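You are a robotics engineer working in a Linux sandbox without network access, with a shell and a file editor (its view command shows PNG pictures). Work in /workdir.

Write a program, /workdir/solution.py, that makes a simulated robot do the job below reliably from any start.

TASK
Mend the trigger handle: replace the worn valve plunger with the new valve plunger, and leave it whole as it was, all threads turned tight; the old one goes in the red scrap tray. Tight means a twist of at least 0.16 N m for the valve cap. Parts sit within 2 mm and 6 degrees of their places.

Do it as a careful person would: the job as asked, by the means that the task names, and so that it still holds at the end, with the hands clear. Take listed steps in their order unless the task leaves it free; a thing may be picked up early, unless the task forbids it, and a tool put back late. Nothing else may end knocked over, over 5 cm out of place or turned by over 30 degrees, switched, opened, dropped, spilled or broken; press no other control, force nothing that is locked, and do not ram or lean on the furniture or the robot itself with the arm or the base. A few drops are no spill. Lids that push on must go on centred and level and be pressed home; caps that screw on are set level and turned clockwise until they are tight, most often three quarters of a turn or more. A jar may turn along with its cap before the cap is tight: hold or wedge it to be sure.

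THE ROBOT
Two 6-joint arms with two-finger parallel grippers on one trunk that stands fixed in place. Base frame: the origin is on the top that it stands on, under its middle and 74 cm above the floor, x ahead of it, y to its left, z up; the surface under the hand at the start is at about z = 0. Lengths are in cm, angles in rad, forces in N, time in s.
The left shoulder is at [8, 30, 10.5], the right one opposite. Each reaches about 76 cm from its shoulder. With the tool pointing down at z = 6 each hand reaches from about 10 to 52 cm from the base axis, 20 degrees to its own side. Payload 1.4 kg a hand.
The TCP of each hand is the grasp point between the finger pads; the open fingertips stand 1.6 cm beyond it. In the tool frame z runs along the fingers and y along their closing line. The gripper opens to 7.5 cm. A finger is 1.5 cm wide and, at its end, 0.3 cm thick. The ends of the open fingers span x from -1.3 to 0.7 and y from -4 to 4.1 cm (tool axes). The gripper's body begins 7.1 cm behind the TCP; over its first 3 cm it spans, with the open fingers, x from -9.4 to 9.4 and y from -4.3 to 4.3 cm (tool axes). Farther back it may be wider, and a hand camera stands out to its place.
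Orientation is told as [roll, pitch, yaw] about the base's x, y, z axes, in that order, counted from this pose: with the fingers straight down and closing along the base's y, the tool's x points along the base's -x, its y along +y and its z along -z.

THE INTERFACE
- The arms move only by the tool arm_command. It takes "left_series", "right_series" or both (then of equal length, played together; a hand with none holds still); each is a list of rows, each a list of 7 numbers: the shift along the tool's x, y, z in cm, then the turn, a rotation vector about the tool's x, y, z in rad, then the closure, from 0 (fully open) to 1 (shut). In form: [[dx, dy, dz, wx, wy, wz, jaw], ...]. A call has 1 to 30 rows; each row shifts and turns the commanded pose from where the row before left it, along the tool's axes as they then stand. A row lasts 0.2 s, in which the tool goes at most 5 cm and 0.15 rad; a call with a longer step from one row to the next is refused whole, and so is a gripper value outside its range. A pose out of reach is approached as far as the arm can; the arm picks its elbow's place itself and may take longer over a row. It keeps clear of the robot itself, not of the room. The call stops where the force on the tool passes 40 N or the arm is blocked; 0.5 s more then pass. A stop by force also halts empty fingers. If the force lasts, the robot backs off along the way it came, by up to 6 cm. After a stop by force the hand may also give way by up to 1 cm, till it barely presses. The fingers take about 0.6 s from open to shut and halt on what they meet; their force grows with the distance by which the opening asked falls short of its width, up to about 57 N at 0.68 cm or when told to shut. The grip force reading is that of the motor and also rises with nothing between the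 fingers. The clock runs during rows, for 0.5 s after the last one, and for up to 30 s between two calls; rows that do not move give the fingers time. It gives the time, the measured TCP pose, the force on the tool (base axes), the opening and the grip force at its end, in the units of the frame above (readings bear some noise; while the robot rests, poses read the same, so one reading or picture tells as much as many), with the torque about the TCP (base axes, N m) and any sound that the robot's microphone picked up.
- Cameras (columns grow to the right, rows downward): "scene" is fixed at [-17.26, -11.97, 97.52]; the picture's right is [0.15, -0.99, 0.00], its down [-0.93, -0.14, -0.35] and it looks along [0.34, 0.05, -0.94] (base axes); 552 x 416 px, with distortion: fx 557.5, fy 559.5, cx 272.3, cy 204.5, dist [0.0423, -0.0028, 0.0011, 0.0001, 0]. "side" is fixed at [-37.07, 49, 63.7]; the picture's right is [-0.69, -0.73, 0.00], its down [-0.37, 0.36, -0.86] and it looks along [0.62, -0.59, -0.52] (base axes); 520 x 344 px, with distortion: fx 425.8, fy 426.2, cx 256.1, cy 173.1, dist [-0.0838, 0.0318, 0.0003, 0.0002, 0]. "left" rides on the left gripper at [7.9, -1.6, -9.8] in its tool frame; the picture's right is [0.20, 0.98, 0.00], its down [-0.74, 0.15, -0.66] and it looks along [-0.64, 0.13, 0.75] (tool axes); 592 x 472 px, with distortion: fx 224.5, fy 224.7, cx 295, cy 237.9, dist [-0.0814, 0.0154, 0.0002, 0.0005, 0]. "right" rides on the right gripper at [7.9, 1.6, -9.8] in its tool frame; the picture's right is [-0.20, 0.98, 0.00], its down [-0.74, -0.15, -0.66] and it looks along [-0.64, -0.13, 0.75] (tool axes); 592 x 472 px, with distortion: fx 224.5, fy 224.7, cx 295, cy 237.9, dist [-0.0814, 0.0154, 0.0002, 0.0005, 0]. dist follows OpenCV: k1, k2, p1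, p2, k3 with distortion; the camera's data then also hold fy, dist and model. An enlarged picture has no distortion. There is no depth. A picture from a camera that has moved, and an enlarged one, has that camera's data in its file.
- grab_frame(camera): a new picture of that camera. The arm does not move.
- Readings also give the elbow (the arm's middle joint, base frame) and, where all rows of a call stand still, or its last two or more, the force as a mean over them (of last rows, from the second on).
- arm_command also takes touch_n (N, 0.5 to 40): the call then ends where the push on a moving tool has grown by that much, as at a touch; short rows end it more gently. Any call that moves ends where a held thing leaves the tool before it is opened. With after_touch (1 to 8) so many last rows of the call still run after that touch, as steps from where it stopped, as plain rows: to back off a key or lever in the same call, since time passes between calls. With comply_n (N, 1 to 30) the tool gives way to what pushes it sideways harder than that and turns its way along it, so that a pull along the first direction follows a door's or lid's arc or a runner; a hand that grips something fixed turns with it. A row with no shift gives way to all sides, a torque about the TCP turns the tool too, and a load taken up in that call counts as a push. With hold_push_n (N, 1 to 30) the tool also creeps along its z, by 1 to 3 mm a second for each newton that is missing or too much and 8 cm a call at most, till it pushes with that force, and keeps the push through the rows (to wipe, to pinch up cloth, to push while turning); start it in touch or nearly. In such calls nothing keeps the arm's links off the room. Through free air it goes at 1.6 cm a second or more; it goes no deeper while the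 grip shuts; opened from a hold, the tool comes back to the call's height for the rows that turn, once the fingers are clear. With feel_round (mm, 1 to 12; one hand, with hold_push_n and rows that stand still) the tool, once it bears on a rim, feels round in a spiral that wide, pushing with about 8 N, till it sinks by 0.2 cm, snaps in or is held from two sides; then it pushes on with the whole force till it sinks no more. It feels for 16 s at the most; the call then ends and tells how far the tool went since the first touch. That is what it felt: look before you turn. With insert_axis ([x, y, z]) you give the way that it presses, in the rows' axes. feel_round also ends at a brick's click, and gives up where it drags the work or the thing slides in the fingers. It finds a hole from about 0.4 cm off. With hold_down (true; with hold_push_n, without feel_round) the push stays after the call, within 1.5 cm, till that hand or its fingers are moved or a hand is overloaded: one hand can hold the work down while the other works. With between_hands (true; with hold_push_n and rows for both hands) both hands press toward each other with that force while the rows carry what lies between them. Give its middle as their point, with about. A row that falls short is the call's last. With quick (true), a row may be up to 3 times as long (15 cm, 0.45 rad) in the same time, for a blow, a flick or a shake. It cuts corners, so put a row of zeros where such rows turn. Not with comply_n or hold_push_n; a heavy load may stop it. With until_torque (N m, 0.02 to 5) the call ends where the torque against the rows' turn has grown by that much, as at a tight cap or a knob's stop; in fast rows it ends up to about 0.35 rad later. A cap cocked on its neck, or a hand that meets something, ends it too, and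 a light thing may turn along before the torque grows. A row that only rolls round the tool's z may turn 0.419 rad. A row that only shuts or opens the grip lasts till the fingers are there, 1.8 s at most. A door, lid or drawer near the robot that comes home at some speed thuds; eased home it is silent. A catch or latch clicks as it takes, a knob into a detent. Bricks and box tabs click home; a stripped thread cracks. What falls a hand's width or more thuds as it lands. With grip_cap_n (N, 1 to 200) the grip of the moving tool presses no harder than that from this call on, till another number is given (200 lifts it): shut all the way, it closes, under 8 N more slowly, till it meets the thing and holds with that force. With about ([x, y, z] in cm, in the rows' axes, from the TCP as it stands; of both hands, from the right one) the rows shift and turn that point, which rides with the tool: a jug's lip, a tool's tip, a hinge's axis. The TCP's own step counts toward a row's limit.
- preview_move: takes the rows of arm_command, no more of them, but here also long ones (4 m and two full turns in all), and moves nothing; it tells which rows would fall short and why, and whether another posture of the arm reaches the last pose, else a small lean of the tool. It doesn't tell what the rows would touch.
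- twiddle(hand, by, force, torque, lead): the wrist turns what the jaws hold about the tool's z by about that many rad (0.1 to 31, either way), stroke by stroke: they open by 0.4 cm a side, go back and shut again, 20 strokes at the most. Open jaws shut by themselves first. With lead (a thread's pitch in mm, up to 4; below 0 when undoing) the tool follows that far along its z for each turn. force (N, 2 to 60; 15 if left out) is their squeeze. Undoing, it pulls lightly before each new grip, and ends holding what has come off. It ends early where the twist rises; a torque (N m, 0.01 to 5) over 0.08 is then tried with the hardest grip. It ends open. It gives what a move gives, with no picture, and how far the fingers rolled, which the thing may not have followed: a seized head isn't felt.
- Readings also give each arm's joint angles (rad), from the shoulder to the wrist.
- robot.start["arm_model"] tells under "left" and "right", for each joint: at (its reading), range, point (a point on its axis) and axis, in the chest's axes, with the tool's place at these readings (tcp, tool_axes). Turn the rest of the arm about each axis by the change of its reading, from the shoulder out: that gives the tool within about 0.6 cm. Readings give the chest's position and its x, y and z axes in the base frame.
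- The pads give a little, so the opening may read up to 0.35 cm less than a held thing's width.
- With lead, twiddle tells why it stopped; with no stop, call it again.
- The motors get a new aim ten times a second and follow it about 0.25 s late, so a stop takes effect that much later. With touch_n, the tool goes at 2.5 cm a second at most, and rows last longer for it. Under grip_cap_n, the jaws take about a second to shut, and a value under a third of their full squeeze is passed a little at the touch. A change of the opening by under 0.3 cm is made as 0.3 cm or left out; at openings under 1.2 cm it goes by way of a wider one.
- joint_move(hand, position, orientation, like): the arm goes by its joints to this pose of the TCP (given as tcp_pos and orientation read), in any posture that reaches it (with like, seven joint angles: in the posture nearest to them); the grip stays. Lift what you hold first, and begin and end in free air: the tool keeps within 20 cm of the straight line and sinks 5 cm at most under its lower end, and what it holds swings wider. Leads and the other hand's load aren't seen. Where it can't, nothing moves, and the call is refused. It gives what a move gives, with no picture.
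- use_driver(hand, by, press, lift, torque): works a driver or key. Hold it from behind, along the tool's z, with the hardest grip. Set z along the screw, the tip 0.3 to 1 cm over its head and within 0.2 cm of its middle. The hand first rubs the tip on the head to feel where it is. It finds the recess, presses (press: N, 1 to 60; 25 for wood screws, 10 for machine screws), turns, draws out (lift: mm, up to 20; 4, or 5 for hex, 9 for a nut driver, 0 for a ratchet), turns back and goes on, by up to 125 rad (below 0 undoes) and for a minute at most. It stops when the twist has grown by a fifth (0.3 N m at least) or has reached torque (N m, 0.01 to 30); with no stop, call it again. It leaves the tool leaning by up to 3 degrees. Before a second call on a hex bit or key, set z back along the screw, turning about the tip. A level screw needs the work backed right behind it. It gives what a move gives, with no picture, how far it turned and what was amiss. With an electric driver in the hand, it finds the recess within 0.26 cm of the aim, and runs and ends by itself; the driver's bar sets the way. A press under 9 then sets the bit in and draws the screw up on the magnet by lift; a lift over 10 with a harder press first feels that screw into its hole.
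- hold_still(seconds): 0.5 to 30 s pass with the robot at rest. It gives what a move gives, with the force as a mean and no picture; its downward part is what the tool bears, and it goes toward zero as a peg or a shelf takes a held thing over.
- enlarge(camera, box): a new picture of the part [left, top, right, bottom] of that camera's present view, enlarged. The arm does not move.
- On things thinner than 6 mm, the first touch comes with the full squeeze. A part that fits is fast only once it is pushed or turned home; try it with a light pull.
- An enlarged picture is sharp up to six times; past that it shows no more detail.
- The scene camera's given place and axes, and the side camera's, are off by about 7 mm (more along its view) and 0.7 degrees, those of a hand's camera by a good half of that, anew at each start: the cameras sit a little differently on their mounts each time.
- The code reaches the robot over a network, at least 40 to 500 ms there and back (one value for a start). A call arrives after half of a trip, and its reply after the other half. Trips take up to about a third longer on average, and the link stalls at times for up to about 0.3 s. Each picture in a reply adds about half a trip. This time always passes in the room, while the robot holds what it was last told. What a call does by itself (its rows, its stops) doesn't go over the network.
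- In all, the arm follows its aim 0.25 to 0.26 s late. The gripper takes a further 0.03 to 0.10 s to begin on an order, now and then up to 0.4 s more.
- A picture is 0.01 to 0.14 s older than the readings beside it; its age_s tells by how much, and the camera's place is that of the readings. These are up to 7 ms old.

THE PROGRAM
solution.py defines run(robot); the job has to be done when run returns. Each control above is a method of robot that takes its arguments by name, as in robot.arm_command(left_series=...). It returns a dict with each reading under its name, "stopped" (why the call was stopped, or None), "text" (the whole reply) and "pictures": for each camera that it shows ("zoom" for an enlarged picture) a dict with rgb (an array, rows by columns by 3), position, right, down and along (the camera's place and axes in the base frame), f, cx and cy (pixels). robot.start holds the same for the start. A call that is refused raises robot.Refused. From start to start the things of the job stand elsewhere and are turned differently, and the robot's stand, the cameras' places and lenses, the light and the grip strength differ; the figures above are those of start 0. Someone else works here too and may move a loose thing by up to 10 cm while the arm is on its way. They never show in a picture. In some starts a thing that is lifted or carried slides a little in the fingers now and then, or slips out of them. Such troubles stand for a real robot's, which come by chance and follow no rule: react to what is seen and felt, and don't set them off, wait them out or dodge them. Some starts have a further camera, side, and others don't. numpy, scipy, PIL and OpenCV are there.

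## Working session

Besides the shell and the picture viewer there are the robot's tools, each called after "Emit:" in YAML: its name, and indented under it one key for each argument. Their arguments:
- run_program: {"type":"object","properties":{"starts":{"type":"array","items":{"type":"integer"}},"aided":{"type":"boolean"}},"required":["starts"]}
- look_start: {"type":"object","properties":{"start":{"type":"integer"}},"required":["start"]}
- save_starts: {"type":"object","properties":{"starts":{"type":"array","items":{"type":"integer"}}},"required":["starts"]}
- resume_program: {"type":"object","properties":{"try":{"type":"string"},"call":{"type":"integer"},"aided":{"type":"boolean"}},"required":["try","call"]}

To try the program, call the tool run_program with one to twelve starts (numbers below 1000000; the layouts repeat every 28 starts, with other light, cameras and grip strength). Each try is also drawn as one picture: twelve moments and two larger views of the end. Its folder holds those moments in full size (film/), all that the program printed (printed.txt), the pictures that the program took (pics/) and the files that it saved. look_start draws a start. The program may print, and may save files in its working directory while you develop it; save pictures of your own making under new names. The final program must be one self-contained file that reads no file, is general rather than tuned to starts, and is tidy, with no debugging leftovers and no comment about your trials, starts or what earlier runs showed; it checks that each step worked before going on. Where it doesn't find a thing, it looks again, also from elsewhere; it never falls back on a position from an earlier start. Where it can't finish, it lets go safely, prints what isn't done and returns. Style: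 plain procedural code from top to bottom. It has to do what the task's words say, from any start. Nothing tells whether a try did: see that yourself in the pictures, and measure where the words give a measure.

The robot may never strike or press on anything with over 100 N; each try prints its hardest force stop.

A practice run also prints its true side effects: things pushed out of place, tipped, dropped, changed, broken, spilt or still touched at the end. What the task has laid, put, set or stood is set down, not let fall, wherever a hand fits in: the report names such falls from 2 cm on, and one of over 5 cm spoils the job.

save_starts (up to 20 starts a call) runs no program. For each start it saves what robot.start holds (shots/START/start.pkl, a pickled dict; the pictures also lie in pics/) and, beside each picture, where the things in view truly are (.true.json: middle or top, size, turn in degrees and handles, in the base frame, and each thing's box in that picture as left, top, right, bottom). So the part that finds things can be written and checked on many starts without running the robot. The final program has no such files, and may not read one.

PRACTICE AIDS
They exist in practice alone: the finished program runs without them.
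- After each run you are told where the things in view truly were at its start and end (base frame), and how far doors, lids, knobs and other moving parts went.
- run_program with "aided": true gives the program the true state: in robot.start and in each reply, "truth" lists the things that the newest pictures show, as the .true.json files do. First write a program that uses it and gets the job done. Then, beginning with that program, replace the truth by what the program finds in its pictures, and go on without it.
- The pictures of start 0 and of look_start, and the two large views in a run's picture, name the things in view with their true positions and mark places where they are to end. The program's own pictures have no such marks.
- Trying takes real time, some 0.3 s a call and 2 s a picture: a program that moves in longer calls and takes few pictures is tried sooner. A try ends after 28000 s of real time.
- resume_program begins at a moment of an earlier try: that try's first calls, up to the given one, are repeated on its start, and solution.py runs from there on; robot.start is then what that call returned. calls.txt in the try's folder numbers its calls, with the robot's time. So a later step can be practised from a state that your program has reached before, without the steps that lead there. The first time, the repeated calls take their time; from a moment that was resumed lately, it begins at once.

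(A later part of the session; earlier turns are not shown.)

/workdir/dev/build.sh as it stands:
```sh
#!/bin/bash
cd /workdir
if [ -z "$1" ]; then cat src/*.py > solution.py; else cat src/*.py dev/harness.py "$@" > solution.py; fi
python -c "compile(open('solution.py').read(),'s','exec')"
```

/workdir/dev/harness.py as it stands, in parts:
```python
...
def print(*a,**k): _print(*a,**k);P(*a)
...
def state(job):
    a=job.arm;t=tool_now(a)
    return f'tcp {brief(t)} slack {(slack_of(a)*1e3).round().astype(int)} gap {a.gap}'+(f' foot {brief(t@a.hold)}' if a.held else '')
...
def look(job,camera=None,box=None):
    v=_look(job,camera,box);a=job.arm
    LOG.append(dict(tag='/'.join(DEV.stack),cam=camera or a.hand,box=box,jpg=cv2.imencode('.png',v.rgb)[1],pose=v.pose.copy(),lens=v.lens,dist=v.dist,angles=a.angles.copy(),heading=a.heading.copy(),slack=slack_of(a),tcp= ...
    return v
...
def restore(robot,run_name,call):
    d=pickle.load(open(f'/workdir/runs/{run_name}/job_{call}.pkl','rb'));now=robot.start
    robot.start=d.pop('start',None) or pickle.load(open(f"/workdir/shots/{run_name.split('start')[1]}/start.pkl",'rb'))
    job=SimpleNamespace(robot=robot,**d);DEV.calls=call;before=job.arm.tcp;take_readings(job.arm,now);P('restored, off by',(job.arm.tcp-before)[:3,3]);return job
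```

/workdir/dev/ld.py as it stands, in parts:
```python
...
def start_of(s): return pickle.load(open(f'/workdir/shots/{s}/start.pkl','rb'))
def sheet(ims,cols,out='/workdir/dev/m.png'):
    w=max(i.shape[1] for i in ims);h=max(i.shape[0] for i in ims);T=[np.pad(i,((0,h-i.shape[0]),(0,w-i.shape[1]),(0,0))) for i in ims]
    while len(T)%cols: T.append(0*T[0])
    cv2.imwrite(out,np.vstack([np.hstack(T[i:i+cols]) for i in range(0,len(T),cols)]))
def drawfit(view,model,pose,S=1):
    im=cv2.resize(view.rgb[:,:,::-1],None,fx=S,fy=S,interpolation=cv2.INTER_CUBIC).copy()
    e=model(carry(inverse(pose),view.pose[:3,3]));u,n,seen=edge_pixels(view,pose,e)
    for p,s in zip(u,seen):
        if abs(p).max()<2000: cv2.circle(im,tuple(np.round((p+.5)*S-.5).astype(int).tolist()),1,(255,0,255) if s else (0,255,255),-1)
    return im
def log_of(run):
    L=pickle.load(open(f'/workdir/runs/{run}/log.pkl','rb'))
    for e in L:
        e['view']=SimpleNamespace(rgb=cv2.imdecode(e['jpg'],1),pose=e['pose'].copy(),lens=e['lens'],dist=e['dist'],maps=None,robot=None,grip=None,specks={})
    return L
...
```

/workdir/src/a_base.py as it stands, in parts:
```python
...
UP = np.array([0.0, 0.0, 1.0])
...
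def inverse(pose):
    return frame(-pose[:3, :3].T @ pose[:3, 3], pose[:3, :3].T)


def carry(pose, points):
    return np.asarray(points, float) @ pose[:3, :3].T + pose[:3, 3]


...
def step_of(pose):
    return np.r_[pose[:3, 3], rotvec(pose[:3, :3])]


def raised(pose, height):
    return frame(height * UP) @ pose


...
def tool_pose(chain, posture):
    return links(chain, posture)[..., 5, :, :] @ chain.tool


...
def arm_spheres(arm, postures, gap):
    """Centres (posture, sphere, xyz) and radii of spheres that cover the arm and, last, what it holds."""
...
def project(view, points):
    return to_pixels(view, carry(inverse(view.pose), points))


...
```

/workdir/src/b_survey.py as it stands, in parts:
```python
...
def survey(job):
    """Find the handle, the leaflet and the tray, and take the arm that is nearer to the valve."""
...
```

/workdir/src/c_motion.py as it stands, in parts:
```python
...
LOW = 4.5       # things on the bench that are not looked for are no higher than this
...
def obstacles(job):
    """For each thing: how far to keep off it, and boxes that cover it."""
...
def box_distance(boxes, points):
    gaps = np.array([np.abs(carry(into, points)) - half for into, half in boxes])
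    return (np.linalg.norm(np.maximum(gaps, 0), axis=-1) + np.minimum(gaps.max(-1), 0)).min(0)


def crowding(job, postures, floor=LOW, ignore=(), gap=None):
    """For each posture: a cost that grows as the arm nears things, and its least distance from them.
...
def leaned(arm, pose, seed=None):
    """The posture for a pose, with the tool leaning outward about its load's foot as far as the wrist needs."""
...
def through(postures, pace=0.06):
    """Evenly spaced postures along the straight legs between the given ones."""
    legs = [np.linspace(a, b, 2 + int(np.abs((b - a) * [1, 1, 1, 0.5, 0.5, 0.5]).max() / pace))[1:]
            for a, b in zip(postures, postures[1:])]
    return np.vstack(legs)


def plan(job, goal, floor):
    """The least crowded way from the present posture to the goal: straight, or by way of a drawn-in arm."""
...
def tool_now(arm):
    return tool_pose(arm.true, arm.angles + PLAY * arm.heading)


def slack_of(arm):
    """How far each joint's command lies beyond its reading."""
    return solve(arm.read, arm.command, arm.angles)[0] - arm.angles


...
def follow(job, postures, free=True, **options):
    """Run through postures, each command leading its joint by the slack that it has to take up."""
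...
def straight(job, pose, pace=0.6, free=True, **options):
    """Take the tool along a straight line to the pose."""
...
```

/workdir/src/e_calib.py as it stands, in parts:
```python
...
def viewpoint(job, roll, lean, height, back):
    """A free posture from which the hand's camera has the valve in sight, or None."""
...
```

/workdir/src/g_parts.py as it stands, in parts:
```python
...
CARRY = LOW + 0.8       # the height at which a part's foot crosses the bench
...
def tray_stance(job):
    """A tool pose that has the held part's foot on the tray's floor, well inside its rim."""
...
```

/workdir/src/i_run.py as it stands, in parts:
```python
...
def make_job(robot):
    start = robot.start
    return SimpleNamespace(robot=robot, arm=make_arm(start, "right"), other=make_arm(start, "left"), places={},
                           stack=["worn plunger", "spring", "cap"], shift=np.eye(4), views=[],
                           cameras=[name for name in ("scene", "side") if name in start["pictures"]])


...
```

View /workdir/dev/m.png

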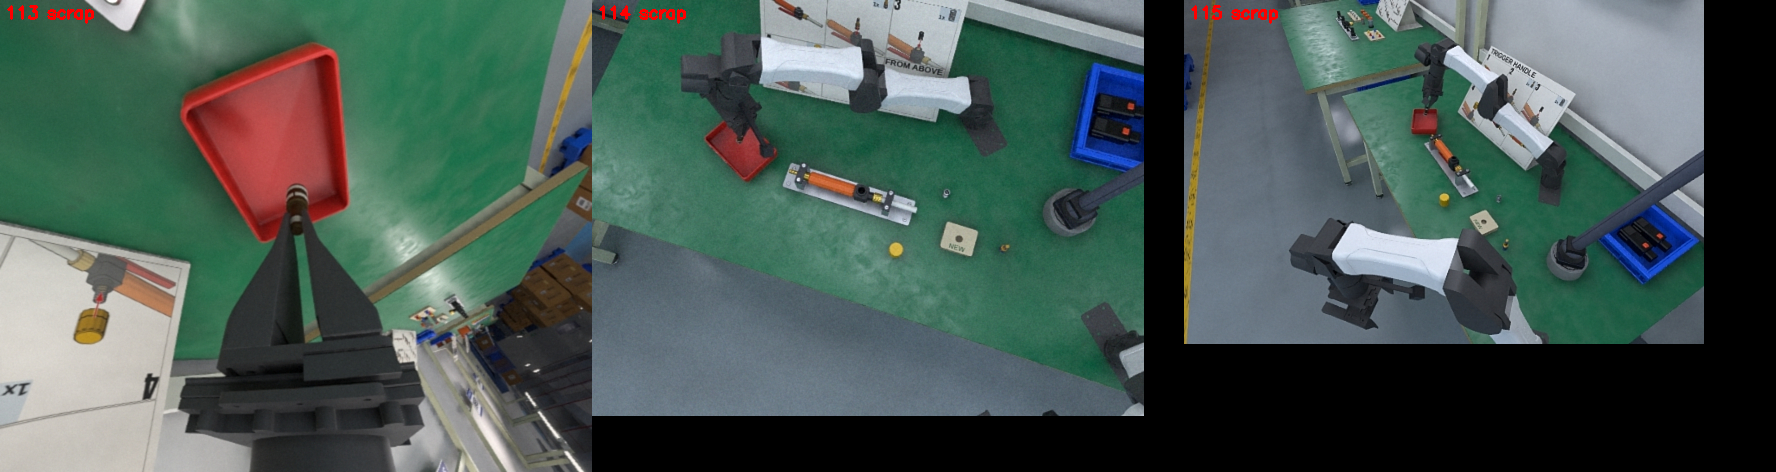

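```bash
cd /workdir && cat > dev/x3.py <<'E'
def _run(robot):
    job=restore(robot,'018_start7',110);arm=job.arm
    tool=tray_stance(job);goal=leaned(arm,raised(tool,CARRY+1));print(goal)
    way=plan(job,goal,LOW);print(way[::3])
    for part in np.array_split(way,4):
        follow(job,part,free=False);print(part[-1],state(job),arm.force,arm.torque,DEV.reply['stopped'],[l for l in DEV.reply['text'].split('\n') if l.split(':')[0] not in DEV.reply and not l.startswith('truth')])
    look(job,'side');look(job,'scene')
    straight(job,raised(tool,1.2));print(state(job),arm.force,arm.torque,DEV.reply['stopped'],[l for l in DEV.reply['text'].split('\n') if l.split(':')[0] not in DEV.reply and not l.startswith('truth')])
E
dev/build.sh dev/x3.py
```

```text
(no output)
```

Emit:
resume_program:
  try: "018_start7"
  call: 110

```text
start 7: the program ran to its end; ended at 256 s after 7 calls; force stops 1, the hardest at 40 N; side effects: th worn is still touched; picture: runs/019_start7/film.png
truly, at the start (base frame, cm): new valve plunger middle [16.8, 0.3, 2.3], turned 95.0 degrees; valve cap middle [39.2, -24.4, 7.6], turned 135.0 degrees; red scrap tray top [58.3, -47.6, 0.4], turned 108.0 degrees; leaflet middle [25.2, -53.6, 13.3], turned 140.0 degrees; red scrap tray middle [58.3, -47.6, 1.5], turned 108.0 degrees; spares board middle [24.4, -6.0, 0.8], turned 135.0 degrees
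truly, at the end (base frame, cm): new valve plunger middle [16.8, 0.3, 2.3], turned 95.0 degrees; valve spring middle [21.8, -16.4, 1.3], turned 79.0 degrees; valve cap middle [38.1, -10.2, 1.6], turned -167.0 degrees; worn valve plunger middle [59.3, -48.3, 4.1], turned 37.0 degrees; red scrap tray top [58.3, -47.6, 0.4], turned 108.0 degrees; red scrap tray middle [58.3, -47.6, 1.5], turned 108.0 degrees; leaflet middle [25.2, -53.6, 13.3], turned 140.0 degrees; spares board middle [24.4, -6.0, 0.8], turned 135.0 degrees
[-0.43  0.94  0.48  1.36  1.55  0.96]
[[ 0.13  0.37  1.33  1.29  1.55 -0.03]
 [-0.06  0.56  1.05  1.31  1.55  0.3 ]
 [-0.24  0.75  0.76  1.33  1.55  0.63]
 [-0.43  0.94  0.48  1.36  1.55  0.96]]
[0.01 0.5  1.14 1.3  1.55 0.19] tcp [ 45.69 -28.31  12.99] tilt[4.3 0.1] slack [ -2  19 -19  14   0  13] gap 0.76 foot [ 46.08 -28.29   8.12] tilt[-3.5 -0.2] [-11.6   0.7  -5.5] [-0.02 -0.12  0.09] None []
[-0.18  0.69  0.86  1.33  1.55  0.52] tcp [ 51.19 -34.84  12.68] tilt[ 8.5 -1.4] slack [ -2  22 -20  12 -10  15] gap 0.76 foot [ 51.94 -34.97   7.86] tilt[-7.9  0.9] [-12.7   2.7  -6. ] [-0.06 -0.09  0.02] None []
[-0.3   0.81  0.67  1.34  1.55  0.74] tcp [ 54.57 -40.56  12.19] tilt[12.3 -3.6] slack [ -1  19 -14  36 -14  17] gap 0.76 foot [ 55.65 -40.89   7.44] tilt[-11.9   3. ] [-13.8   4.7  -6.6] [-0.14 -0.22  0.02] None []
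[-0.43  0.94  0.48  1.36  1.55  0.96] tcp [ 59.05 -48.23  12.42] tilt[20.9 -9.1] slack [ -1  12   5 156 -14  16] gap 0.76 foot [ 60.84 -49.03   7.95] tilt[-20.8   8.4] [-13.4   6.2  -8.2] [-0.54 -0.95  0.02] None []
tcp [ 59.88 -48.57   6.9 ] tilt[17.6 -7.8] slack [0 0 0 0 0 0] gap 0.76 foot [ 61.39 -49.26   2.31] tilt[-17.5   7. ] [13.3 -5.9  1.9] [0.09 0.06 0.03] stopped in row 5 (right hand): the force on the tool passed its limit at 40 N (the readings are from after the stop); the commanded pose is now the measured one []
```

```bash
cd /workdir && grep " cal " runs/018_start{7,13}/trace.txt | cut -c1-140; python - <<'E'
exec(open('/workdir/dev/ld.py').read())
L=log_of('019_start7');ims=[]
for e in L:
    v=e['view'];c=project(v,e['tool'][:3,3]+[-4,2,14]).astype(int);R=70 if e['cam']=='side' else 110
    ims.append(cv2.resize(np.pad(v.rgb,((R,R),(R,R),(0,0)))[c[1]:c[1]+2*R,c[0]:c[0]+2*R,::-1],(700,700),interpolation=cv2.INTER_CUBIC))
sheet(ims,2)
rows=[]
for r in glob.glob('runs/01[78]_*/moves.pkl'):
    for m in pickle.load(open(r,'rb')):
        if m['tag'].endswith('travel') and abs(m['slack'][3])>0.035: print(r[5:16],m['call'],m['tag'],m['q'],(m['slack']*1e3).round(),m['T'])
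        if m['tag'].endswith('travel') or m['tag'].endswith('roll_round'): rows.append(m['q'])
rows=np.array(rows)
for lo in np.arange(-1.6,1.6,.4): s=rows[(rows[:,5]>lo)&(rows[:,5]<lo+.4)];print(round(lo,1),len(s),np.sort(s[:,3])[-4:])
E
```

```text
runs/018_start7/trace.txt:[33s c18] cal right [ 0.   0.5 -0.3  7.2  1.2 -2. ] H [ 39.29 -24.3    2.34] [5.4 1.9 3.1 2.3 0.9 2.5 2.7 2.1 0.6]
runs/018_start13/trace.txt:[32s c18] cal right [ 0.   0.4 -1.3  1.2  1.1 -5.1] H [ 39.13 -24.14   2.36] [2.2 1.4 2.8 2.4 2.4 2.  2.9 1.9 1.9
018_start7/ 111 scrap/travel [-0.42  0.93  0.49  1.23  1.56  0.96] [ -4.  23. -31. 136.   3.  16.] [-0.35 -0.76  0.11]
018_start7/ 112 scrap/travel [-0.42  0.95  0.49  1.24  1.55  0.97] [ -4.   6. -27. 127.   7.  13.] [ 0.03 -0.03  0.01]
018_start3/ 104 take_from_valve/travel [ 0.63 -0.34  2.11  1.36  1.54  0.26] [ 196.  -47.   16.   42.    1. -138.] [-0.06 -0.02  0.1 ]
018_start2/ 128 take_from_bench/travel [0.96 0.08 1.75 1.31 1.6  0.39] [ 288.  165. -108.  -54.   -6. -367.] [0.1  0.07 0.06]
017_start0/ 67 park/travel [-0.99 -0.24  2.    1.25  1.58 -0.63] [-1019.   251.   -25.  -166.    23.   681.] [0.07 0.02 0.05]
018_start4/ 65 park/travel [-1.03 -0.3   2.1   1.29  1.59 -0.48] [-874.  105.  106. -155.   29.  978.] [ 0.1  -0.03  0.05]
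018_start10 79 park/travel [ 0.63 -0.39  2.03  1.4   1.51 -0.02] [ 1589.   242.   109.  -262.   -10. -1219.] [ 0.04 -0.02  0.  ]
018_start10 83 park/travel [-0.46 -0.38  2.01  1.4   1.55 -1.23] [-1377.   394.   -51.  -287.    16.  1269.] [-0.07 -0.02 -0.11]
018_start5/ 123 take_from_bench/travel [ 0.05 -0.1   1.98  1.18  1.34 -0.58] [1356.  -12.   23.  -53. -260. -689.] [0.1  0.12 0.1 ]
018_start13 117 scrap/travel [-0.13  1.01  0.42  1.27  1.55  1.03] [ -4.  -3.  36. -39. -13.  17.] [-0.08  0.02  0.04]
018_start9/ 91 park/travel [-1.17 -0.07  1.98  1.23  1.59  0.86] [-305.  115.  -39.  -72.   20.  423.] [ 0.08 -0.01  0.03]
017_start22 100 take_from_valve/travel [ 0.41 -0.29  2.1   1.37  1.56  0.4 ] [ 398.  -72.   17.   65.   26. -283.] [-0.09 -0.03  0.09]
-1.6 155 [1.48 1.49 1.5  1.51]
-1.2 124 [1.48 1.48 1.49 1.5 ]
-0.8 128 [1.49 1.49 1.5  1.51]
-0.4 156 [1.48 1.48 1.48 1.49]
-0.0 178 [1.46 1.46 1.51 1.52]
0.4 135 [1.49 1.5  1.5  1.51]
0.8 176 [1.49 1.49 1.5  1.5 ]
1.2 99 [1.48 1.48 1.48 1.49]
```

View /workdir/dev/m.png

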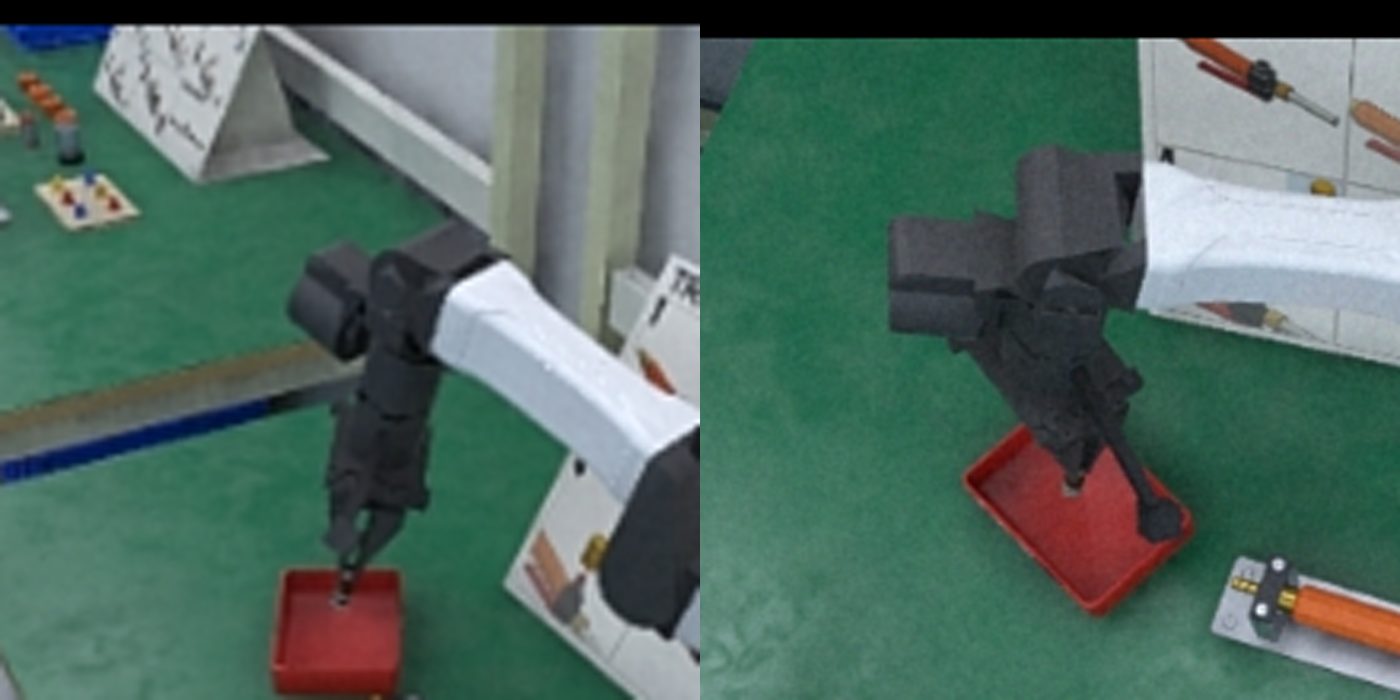

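```bash
cd /workdir && cat > dev/x3.py <<'E'
def _run(robot):
    job=restore(robot,'018_start7',110);arm=job.arm
    for q in([.1,.4,1.15,1.3,1.55,0],[.1,.4,1.15,1.45,1.55,0],[.1,.4,1.15,1.45,1.55,.96],[-.43,.4,1.15,1.45,1.55,.96],[-.43,.4,1.15,1.36,1.55,.96],[-.43,.6,.9,1.36,1.55,.96],[-.43,.75,.7,1.36,1.55,.96],[-.43,.85,.55,1.36,1.55,.96],[-.43,.85,.55,1.36,1.55,0],[-.1,.85,.55,1.36,1.55,0],[-.1,.85,.55,1.36,1.55,.96],[-.1,.9,.45,1.36,1.55,.96]):
        follow(job,through([arm.angles,np.array(q)],.1),free=False);print(q,arm.angles,(slack_of(arm)*1e3).round(),tool_now(arm)[:3,3],arm.force,arm.torque,DEV.reply['stopped'])
E
dev/build.sh dev/x3.py
```

```text
(no output)
```

Emit:
resume_program:
  try: "018_start7"
  call: 110

```text
start 7: the program ran to its end; ended at 266 s after 12 calls; force stops 1, the hardest at 40 N; side effects: th worn is still touched; picture: runs/020_start7/film.png
truly, at the start (base frame, cm): new valve plunger middle [16.8, 0.3, 2.3], turned 95.0 degrees; valve cap middle [39.2, -24.4, 7.6], turned 135.0 degrees; red scrap tray top [58.3, -47.6, 0.4], turned 108.0 degrees; leaflet middle [25.2, -53.6, 13.3], turned 140.0 degrees; red scrap tray middle [58.3, -47.6, 1.5], turned 108.0 degrees; spares board middle [24.4, -6.0, 0.8], turned 135.0 degrees
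truly, at the end (base frame, cm): new valve plunger middle [16.8, 0.3, 2.3], turned 95.0 degrees; valve spring middle [21.8, -16.4, 1.3], turned 79.0 degrees; valve cap middle [38.1, -10.2, 1.6], turned -167.0 degrees; worn valve plunger middle [60.5, -30.6, 6.8], turned 56.0 degrees; red scrap tray top [58.3, -47.6, 0.4], turned 108.0 degrees; red scrap tray middle [58.3, -47.6, 1.5], turned 108.0 degrees; spares board middle [24.4, -6.0, 0.8], turned 135.0 degrees; leaflet middle [25.2, -53.6, 13.3], turned 140.0 degrees
[0.1, 0.4, 1.15, 1.3, 1.55, 0] [0.1  0.4  1.15 1.29 1.55 0.  ] [ -1.  20. -20.  18.  -3.  14.] [ 45.03 -25.76  16.3 ] [-9.5 -0.4 -5.9] [-0.04 -0.15  0.07] None
[0.1, 0.4, 1.15, 1.45, 1.55, 0] [0.1  0.41 1.15 1.43 1.55 0.  ] [ -1.  14. -12.  33.  -3.   7.] [ 41.94 -26.08  16.53] [-7.6  0.6 -5.7] [ 0.01 -0.23  0.05] None
[0.1, 0.4, 1.15, 1.45, 1.55, 0.96] [0.1  0.41 1.15 1.44 1.55 0.96] [ -1. -29.  13.  27.  -5.  16.] [ 43.03 -22.29  16.46] [8.9 0.9 2.6] [ 0.01 -0.2   0.09] None
[-0.43, 0.4, 1.15, 1.45, 1.55, 0.96] [-0.43  0.41  1.14  1.44  1.56  0.97] [  2. -34.  21.  20.  -9.   9.] [ 41.98 -40.89  16.49] [ 7.9 -4.   2.9] [-0.1  -0.12  0.12] None
[-0.43, 0.4, 1.15, 1.36, 1.55, 0.96] [-0.43  0.41  1.14  1.37  1.55  0.96] [  6. -33.  24. -27. -16. -19.] [ 43.49 -41.59  16.4 ] [ 8.8 -5.3  5. ] [ 0.    0.1  -0.07] None
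[-0.43, 0.6, 0.9, 1.36, 1.55, 0.96] [-0.43  0.6   0.91  1.33  1.55  0.96] [ -1.  19. -22.  16. -16. -15.] [ 49.14 -44.11  15.13] [-10.9   4.9  -6.9] [-0.08 -0.07 -0.1 ] None
[-0.43, 0.75, 0.7, 1.36, 1.55, 0.96] [-0.43  0.76  0.7   1.35  1.55  0.96] [ -0.  13. -15.  22. -15.   0.] [ 52.3  -45.61  13.84] [-10.5   4.9  -5.9] [-0.15 -0.08 -0.03] None
[-0.43, 0.85, 0.55, 1.36, 1.55, 0.96] [-0.43  0.87  0.55  1.29  1.55  0.96] [ -1.   2. -13.  77. -14.   4.] [ 55.88 -47.17  13.02] [-2.   0.8 -2.9] [-0.24 -0.4   0.  ] None
[-0.43, 0.85, 0.55, 1.36, 1.55, 0] [-0.43  0.86  0.56  1.31  1.55  0.  ] [ -0. -33.   3.  58. -12. -20.] [ 52.23 -49.52  12.38] [12.5 -4.5  1.7] [-0.15 -0.26 -0.08] None
[-0.1, 0.85, 0.55, 1.36, 1.55, 0] [-0.09  0.82  0.53  1.25  1.55 -0.  ] [  2.  13.   2. 122.  -3. -12.] [ 58.11 -34.3   15.7 ] [-10.7   0.2  -7. ] [-0.05 -0.81 -0.07] None
[-0.1, 0.85, 0.55, 1.36, 1.55, 0.96] [-0.1   0.87  0.57  1.28  1.55  0.96] [-2.  2. -1. 94.  5. 20.] [ 59.18 -30.65  12.63] [4.2 0.2 0.1] [-0.08 -0.57  0.09] None
[-0.1, 0.9, 0.45, 1.36, 1.55, 0.96] [-0.1   0.93  0.51  1.22  1.55  0.97] [0. 0. 0. 0. 0. 0.] [ 61.59 -30.99  11.32] [ 0.1  0.8 -2.7] [0.03 0.06 0.04] stopped in row 3 (right hand): the force on the tool passed its limit at 40 N (the readings are from after the stop); the commanded pose is now the measured one
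```

```bash
cd /workdir && grep -B2 -A3 "NONE" runs/018_start{1,9,13}/trace.txt | cut -d/ -f2- | cut -c1-200; cat > dev/t47.py <<'E'
exec(open('/workdir/dev/ld.py').read())
st=start_of(6);job=make_job(SimpleNamespace(start=st));survey(job);arm=job.arm
goal=viewpoint(job,0,.15,16,0);print(arm.angles,goal,tool_pose(arm.true,goal)[:3,3]);print(crowding(job,[arm.angles,goal]))
c,r=arm_spheres(arm,arm.angles,arm.gap)
for n,(m,b) in obstacles(job).items():
    d=box_distance(b,c)[0]-r;print(n,d.min().round(1),d.argmin())
print(crowding(job,through([arm.angles,goal]))[1])
E
python dev/t47.py
```

```text
018_start1/trace.txt-[35s c19]   travel  -> None tcp [ 19.79 -19.19  10.82] tilt[-0.2 -0.2] slack [-10   9 -30  -9  11 -30] gap 7.52
018_start1/trace.txt-[35s c19]  lookout [ 19.91 -19.14   0.  ] -> True 
018_start1/trace.txt:[35s c20]   fit new plunger NONE TRUE [12.5, -49.5, 2.3] tilt 0 z [0.0, 4.5]
018_start1/trace.txt:[35s c22]   fit new plunger NONE TRUE [12.5, -49.5, 2.3] tilt 0 z [0.0, 4.5]
018_start1/trace.txt-[35s c22]  sight new plunger -> False 
018_start1/trace.txt-[41s c23]   travel  -> None tcp [ 13.14 -50.6   11.1 ] tilt[ 0.  -0.6] slack [ -3  15 -28  -6   7 -10] gap 7.52
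018_start1/trace.txt-[41s c23]  lookout [ 13.15 -50.53   0.  ] -> True 
--
018_start9/trace.txt-[216s c82]  travel  -> None tcp [ 14.46 -20.12  12.25] tilt[0.3 0.5] slack [ 10  -1  16 -14  -9  23] gap 3.68
018_start9/trace.txt-[222s c86]  settle  -> 0.05 tcp [ 14.49 -19.92   9.12] tilt[ 0.1 -0. ] slack [ -7 -11  17  -4   1  14] gap 3.68
018_start9/trace.txt:[228s c89]   fit spring NONE TRUE [14.5, -20.0, 10.5] tilt 0 z [9.2, 11.8]
018_start9/trace.txt:[228s c90]   fit spring NONE TRUE [14.5, -20.0, 10.5] tilt 0 z [9.2, 11.8]
018_start9/trace.txt-[228s c90]  close_on spring 3.00 -> True tcp [ 14.4  -19.96  12.14] tilt[0.3 0.2] slack [ -6   4 -24  11   0 -16] gap 1.26 foot [ 14.41 -19.98   9.21] tilt[-0.  0.]
018_start9/trace.txt-[228s c90] take_from_valve spring -> None 
018_start9/trace.txt-[228s c90] > park spring
--
018_start9/trace.txt-[388s c174] > insert spring
018_start9/trace.txt-[396s c175]  travel  -> None tcp [ 14.65 -19.91  11.91] tilt[-1.  -1.1] slack [17  9 10 -5 -8  1] gap 1.24 foot [ 14.59 -20.     9.  ] tilt[0.5 0. ]
018_start9/trace.txt:[396s c176]  fit spring NONE TRUE [14.5, -20.2, 10.3] tilt 1 z [9.0, 11.6]
018_start9/trace.txt:[396s c177]  fit spring NONE TRUE [14.5, -20.2, 10.3] tilt 1 z [9.0, 11.6]
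018_start9/trace.txt-[403s c179]  settle 0.05 -> 0.05 tcp [ 14.55 -19.9   11.68] tilt[-0.5 -1.2] slack [10 -5 13 -6 14  8] gap 1.24 foot [ 14.51 -19.99   8.77] tilt[-0.   0.1]
018_start9/trace.txt-[416s c189]  lower 2.60 -0.40 -> -0.00 tcp [ 14.53 -19.8    9.11] tilt[-0.4 -1. ] slack [ -6  19  28 -24  -5  -7] gap 1.24 foot [ 14.5  -19.88   6.2 ] tilt[-0.2 -0.1]
018_start9/trace.txt-[421s c192] insert spring -> None 
--
018_start13/trace.txt-[197s c86]  travel  -> None tcp [ 39.29 -24.6   12.42] tilt[ 0.5 -0.5] slack [  3  12  -4   0   1 -14] gap 3.39
018_start13/trace.txt-[200s c88]  settle  -> 0.04 tcp [ 39.1  -24.16   9.09] tilt[ 0. -0.] slack [  8  15  17 -19  -6 -18] gap 3.39
018_start13/trace.txt:[206s c91]   fit spring NONE TRUE [39.3, -24.4, 10.3] tilt 1 z [8.9, 11.6]
018_start13/trace.txt-[206s c92]   fit spring share 0.53 n 81 at [ 39.24 -24.08   8.92] tilt[-0.8  0.2] d [ 0.18  0.04 -0.08] TRUE [39.3, -24.4, 10.3] tilt 1 z [9.0, 11.6]
018_start13/trace.txt-[206s c92]  close_on spring 3.00 -> True tcp [ 39.03 -24.13  11.86] tilt[-0.2 -0.1] slack [  2  11 -17  11  -7  -5] gap 1.26 foot [ 39.24 -24.08   8.92] tilt[-0.8  0.2]
018_start13/trace.txt-[206s c92] take_from_valve spring -> None 
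[-0.    0.44  1.33  1.37  1.59 -0.01] [ 1.15 -0.19  1.84  1.34  1.57 -0.  ] [14.6 10.7 16. ]
(array([2.48, 0.  ]), array([0.58, 3.72]))
foot 21.2 0
post 22.0 0
leaflet 0.6 20
handle 3.8 2
valve 13.3 0
tray 7.4 2
[-1.02 -1.81 -3.1  -2.92 -1.64 -1.78 -1.31 -1.48 -1.56  0.01  1.61  3.24  3.94  3.96  3.98  4.01  3.95  3.86  3.78  3.72]
```

View /workdir/shots/6/pics/000_scene.png

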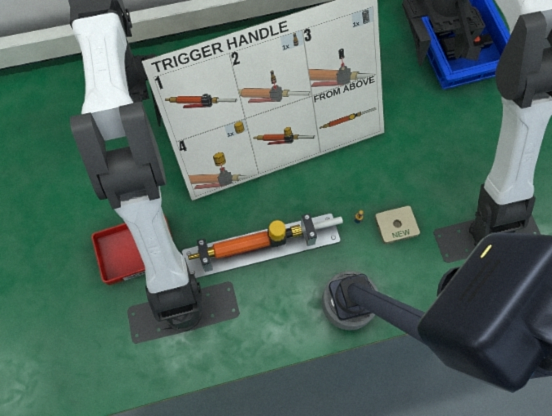

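```bash
cd /workdir && cat > dev/t48.py <<'E'
exec(open('/workdir/dev/ld.py').read())
ims=[]
for r in sorted(glob.glob('runs/018_*')):
    for e in log_of(r[5:]):
        for f in e.get('fits',[]):
            if f['name']=='spring' and (not f['fit'] or f['fit'].share<.6):
                v=e['view'];v.grip=(e['camera'],e['gap']);pose=f['fit'].pose if f['fit'] else f['guess'];c=project(v,carry(pose,1.4*UP)).astype(int)
                im=drawfit(v,spring_edges,pose);im=im[max(c[1]-150,0):c[1]+150,c[0]-110:c[0]+110].copy();cv2.putText(im,f"{r[14:]} {e['call']} {f['fit'] and round(f['fit'].share,2)}",(3,15),0,.5,(0,0,255),2);ims.append(im)
sheet(ims[:24],8)
E
python dev/t48.py; grep -h "fit " runs/018_*/trace.txt | grep share | awk '{for(i=1;i<=NF;i++) if($i=="share") print $(i-1),$(i+1)}' | sort | awk '{a[$1]=a[$1]" "$2} END{for(k in a) print k,substr(a[k],1,150)}'
```

```text
cap  0.80 0.80 0.81 0.81 0.82 0.82 0.82 0.82 0.83 0.84 0.84 0.84 0.85 0.85 0.86 0.86 0.87 0.88 0.89 0.89 0.89 0.89 0.90 0.90 0.90 0.90 0.91 0.91 0.91 0.92
plunger  0.74 0.74 0.75 0.75 0.75 0.76 0.77 0.77 0.77 0.78 0.82 0.84 0.85 0.86 0.87 0.88 0.88 0.89 0.89 0.89 0.90 0.92 0.92 0.92 0.93 0.93 0.93 0.93 0.94 0.94
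spring  0.53 0.57 0.59 0.60 0.60 0.60 0.61 0.61 0.62 0.62 0.63 0.63 0.63 0.63 0.64 0.64 0.64 0.65 0.65 0.65 0.66 0.67 0.67 0.67 0.67 0.67 0.67 0.67 0.68 0.69
```

View /workdir/dev/m.png

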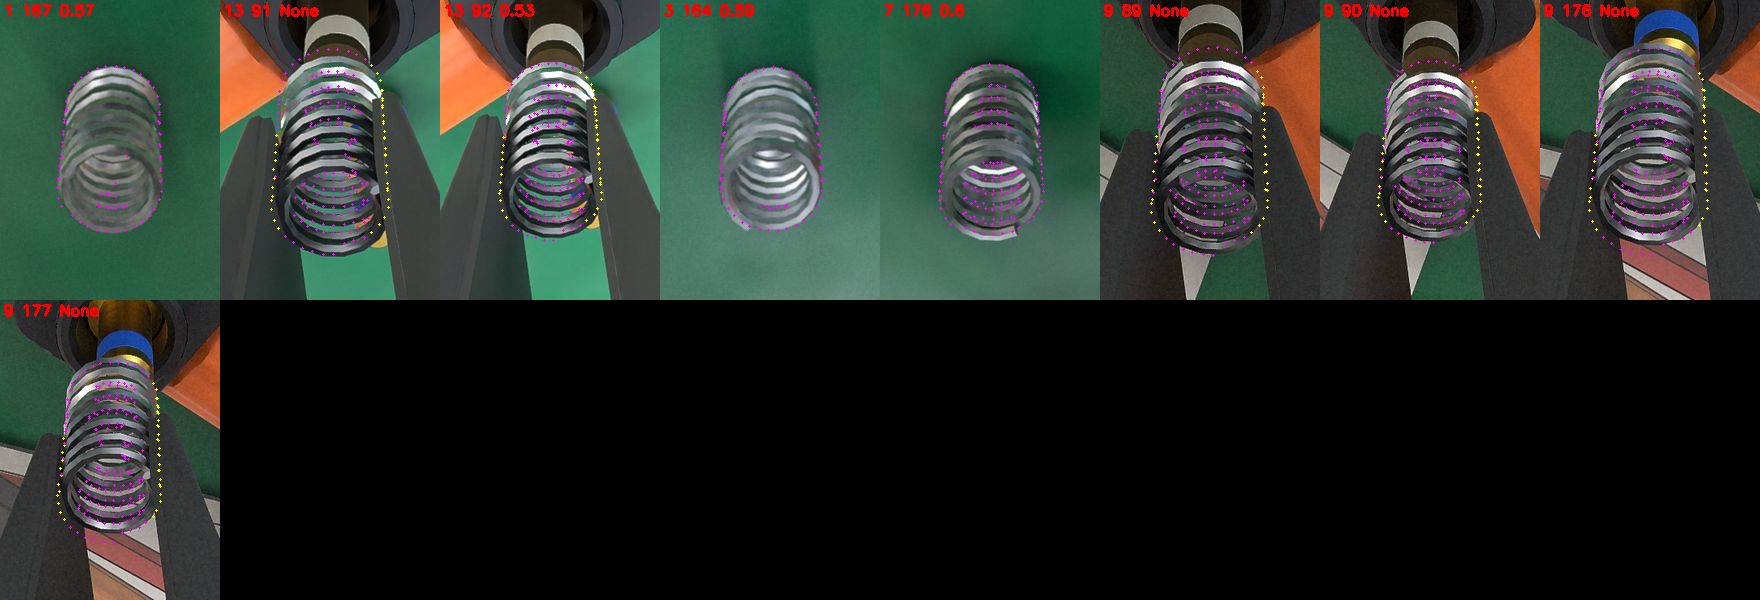

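```bash
cd /workdir && cat > dev/ev.py <<'E'
exec(open('/workdir/dev/ld.py').read())
for r in sorted(glob.glob(f'runs/{sys.argv[1]}_*')):
    L=pickle.load(open(r+'/log.pkl','rb'));last={};out=[]
    for e in L:
        for f in e.get('fits',[]):
            if f['fit']:
                d=step_of(inverse(f['guess'])@f['fit'].pose);h=inverse(e['tool'])@f['fit'].pose
                if e['held'] and (np.linalg.norm(d[:3])>.25 or np.linalg.norm(d[3:])>.04): out.append(f"  c{e['call']} {e['tag']} {f['name']} held d {d[:3]} {np.degrees(d[3:5])}")
                if not e['held'] and np.linalg.norm(d[:2])>1: out.append(f"  c{e['call']} {e['tag']} {f['name']} d {d[:3]}")
        for n,t in e['truth'].items():
            c=np.array(t['centre'])
            if n in last and np.linalg.norm(c-last[n][0])>.6 and abs(c[2]-last[n][0][2])<.3 and c[2]<2.5 or n in last and ('valve' not in n) and np.linalg.norm(c-last[n][0])>.2: out.append(f"  moved {n} {last[n]} -> {c} c{e['call']}")
            last[n]=c,e['call']
    print(r,*out,sep='\n')
E
python dev/ev.py '01[78]' | cut -c1-150
```

```text
runs/017_start0
  moved plain trigger housing (array([ 53.1, -70.8,   2.3]), 91) -> [ 46.9 -70.9   2.3] c163
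runs/017_start13
  c94 take_from_valve/close_on spring held d [ 0.28 -0.02 -0.14] [-0.39 -3.56]
  moved plain trigger housing (array([-24. , -15.7,   2.3]), 72) -> [-19.7 -11.3   2.3] c96
  c97 park spring held d [-0.24  0.02  0.15] [-0.32  3.38]
  c173 take_from_bench/close_on spring held d [ 0.24 -0.13 -0.28] [-0.76 -4.89]
runs/017_start18
  c91 take_from_valve/close_on spring held d [ 0.34  0.06 -0.02] [-0.47 -2.83]
  c177 insert spring held d [-0.28 -0.01  0.2 ] [0.25 2.84]
runs/017_start22
  c89 park spring held d [ 0.22  0.07 -0.3 ] [ 1.04 -4.75]
runs/018_start1
  moved plain trigger housing (array([ 46.9, -70.9,   2.3]), 73) -> [ 53.1 -70.8   2.3] c75
  moved plain trigger housing (array([ 53.1, -70.8,   2.3]), 75) -> [ 46.9 -70.9   2.3] c135
  c207 insert cap held d [-0.09  0.01 -0.  ] [0.14 2.51]
runs/018_start10
  moved plain trigger housing (array([ 46.9, -70.9,   2.3]), 20) -> [ 53.1 -70.8   2.3] c67
runs/018_start11
runs/018_start13
runs/018_start2
runs/018_start3
runs/018_start4
runs/018_start5
runs/018_start6
runs/018_start7
  c67 unscrew cap held d [-0.02  0.03  0.27] [0.31 0.77]
  moved plain trigger housing (array([-24. , -15.7,   2.3]), 20) -> [-19.7 -11.3   2.3] c90
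  moved plain trigger housing (array([-19.7, -11.3,   2.3]), 91) -> [-24.  -15.7   2.3] c125
  moved red scrap tray (array([ 58.3, -47.6,   1.5]), 115) -> [ 58.2 -43.2   1.5] c135
  moved plain trigger housing (array([-24. , -15.7,   2.3]), 133) -> [-19.7 -11.3   2.3] c174
runs/018_start8
runs/018_start9
```

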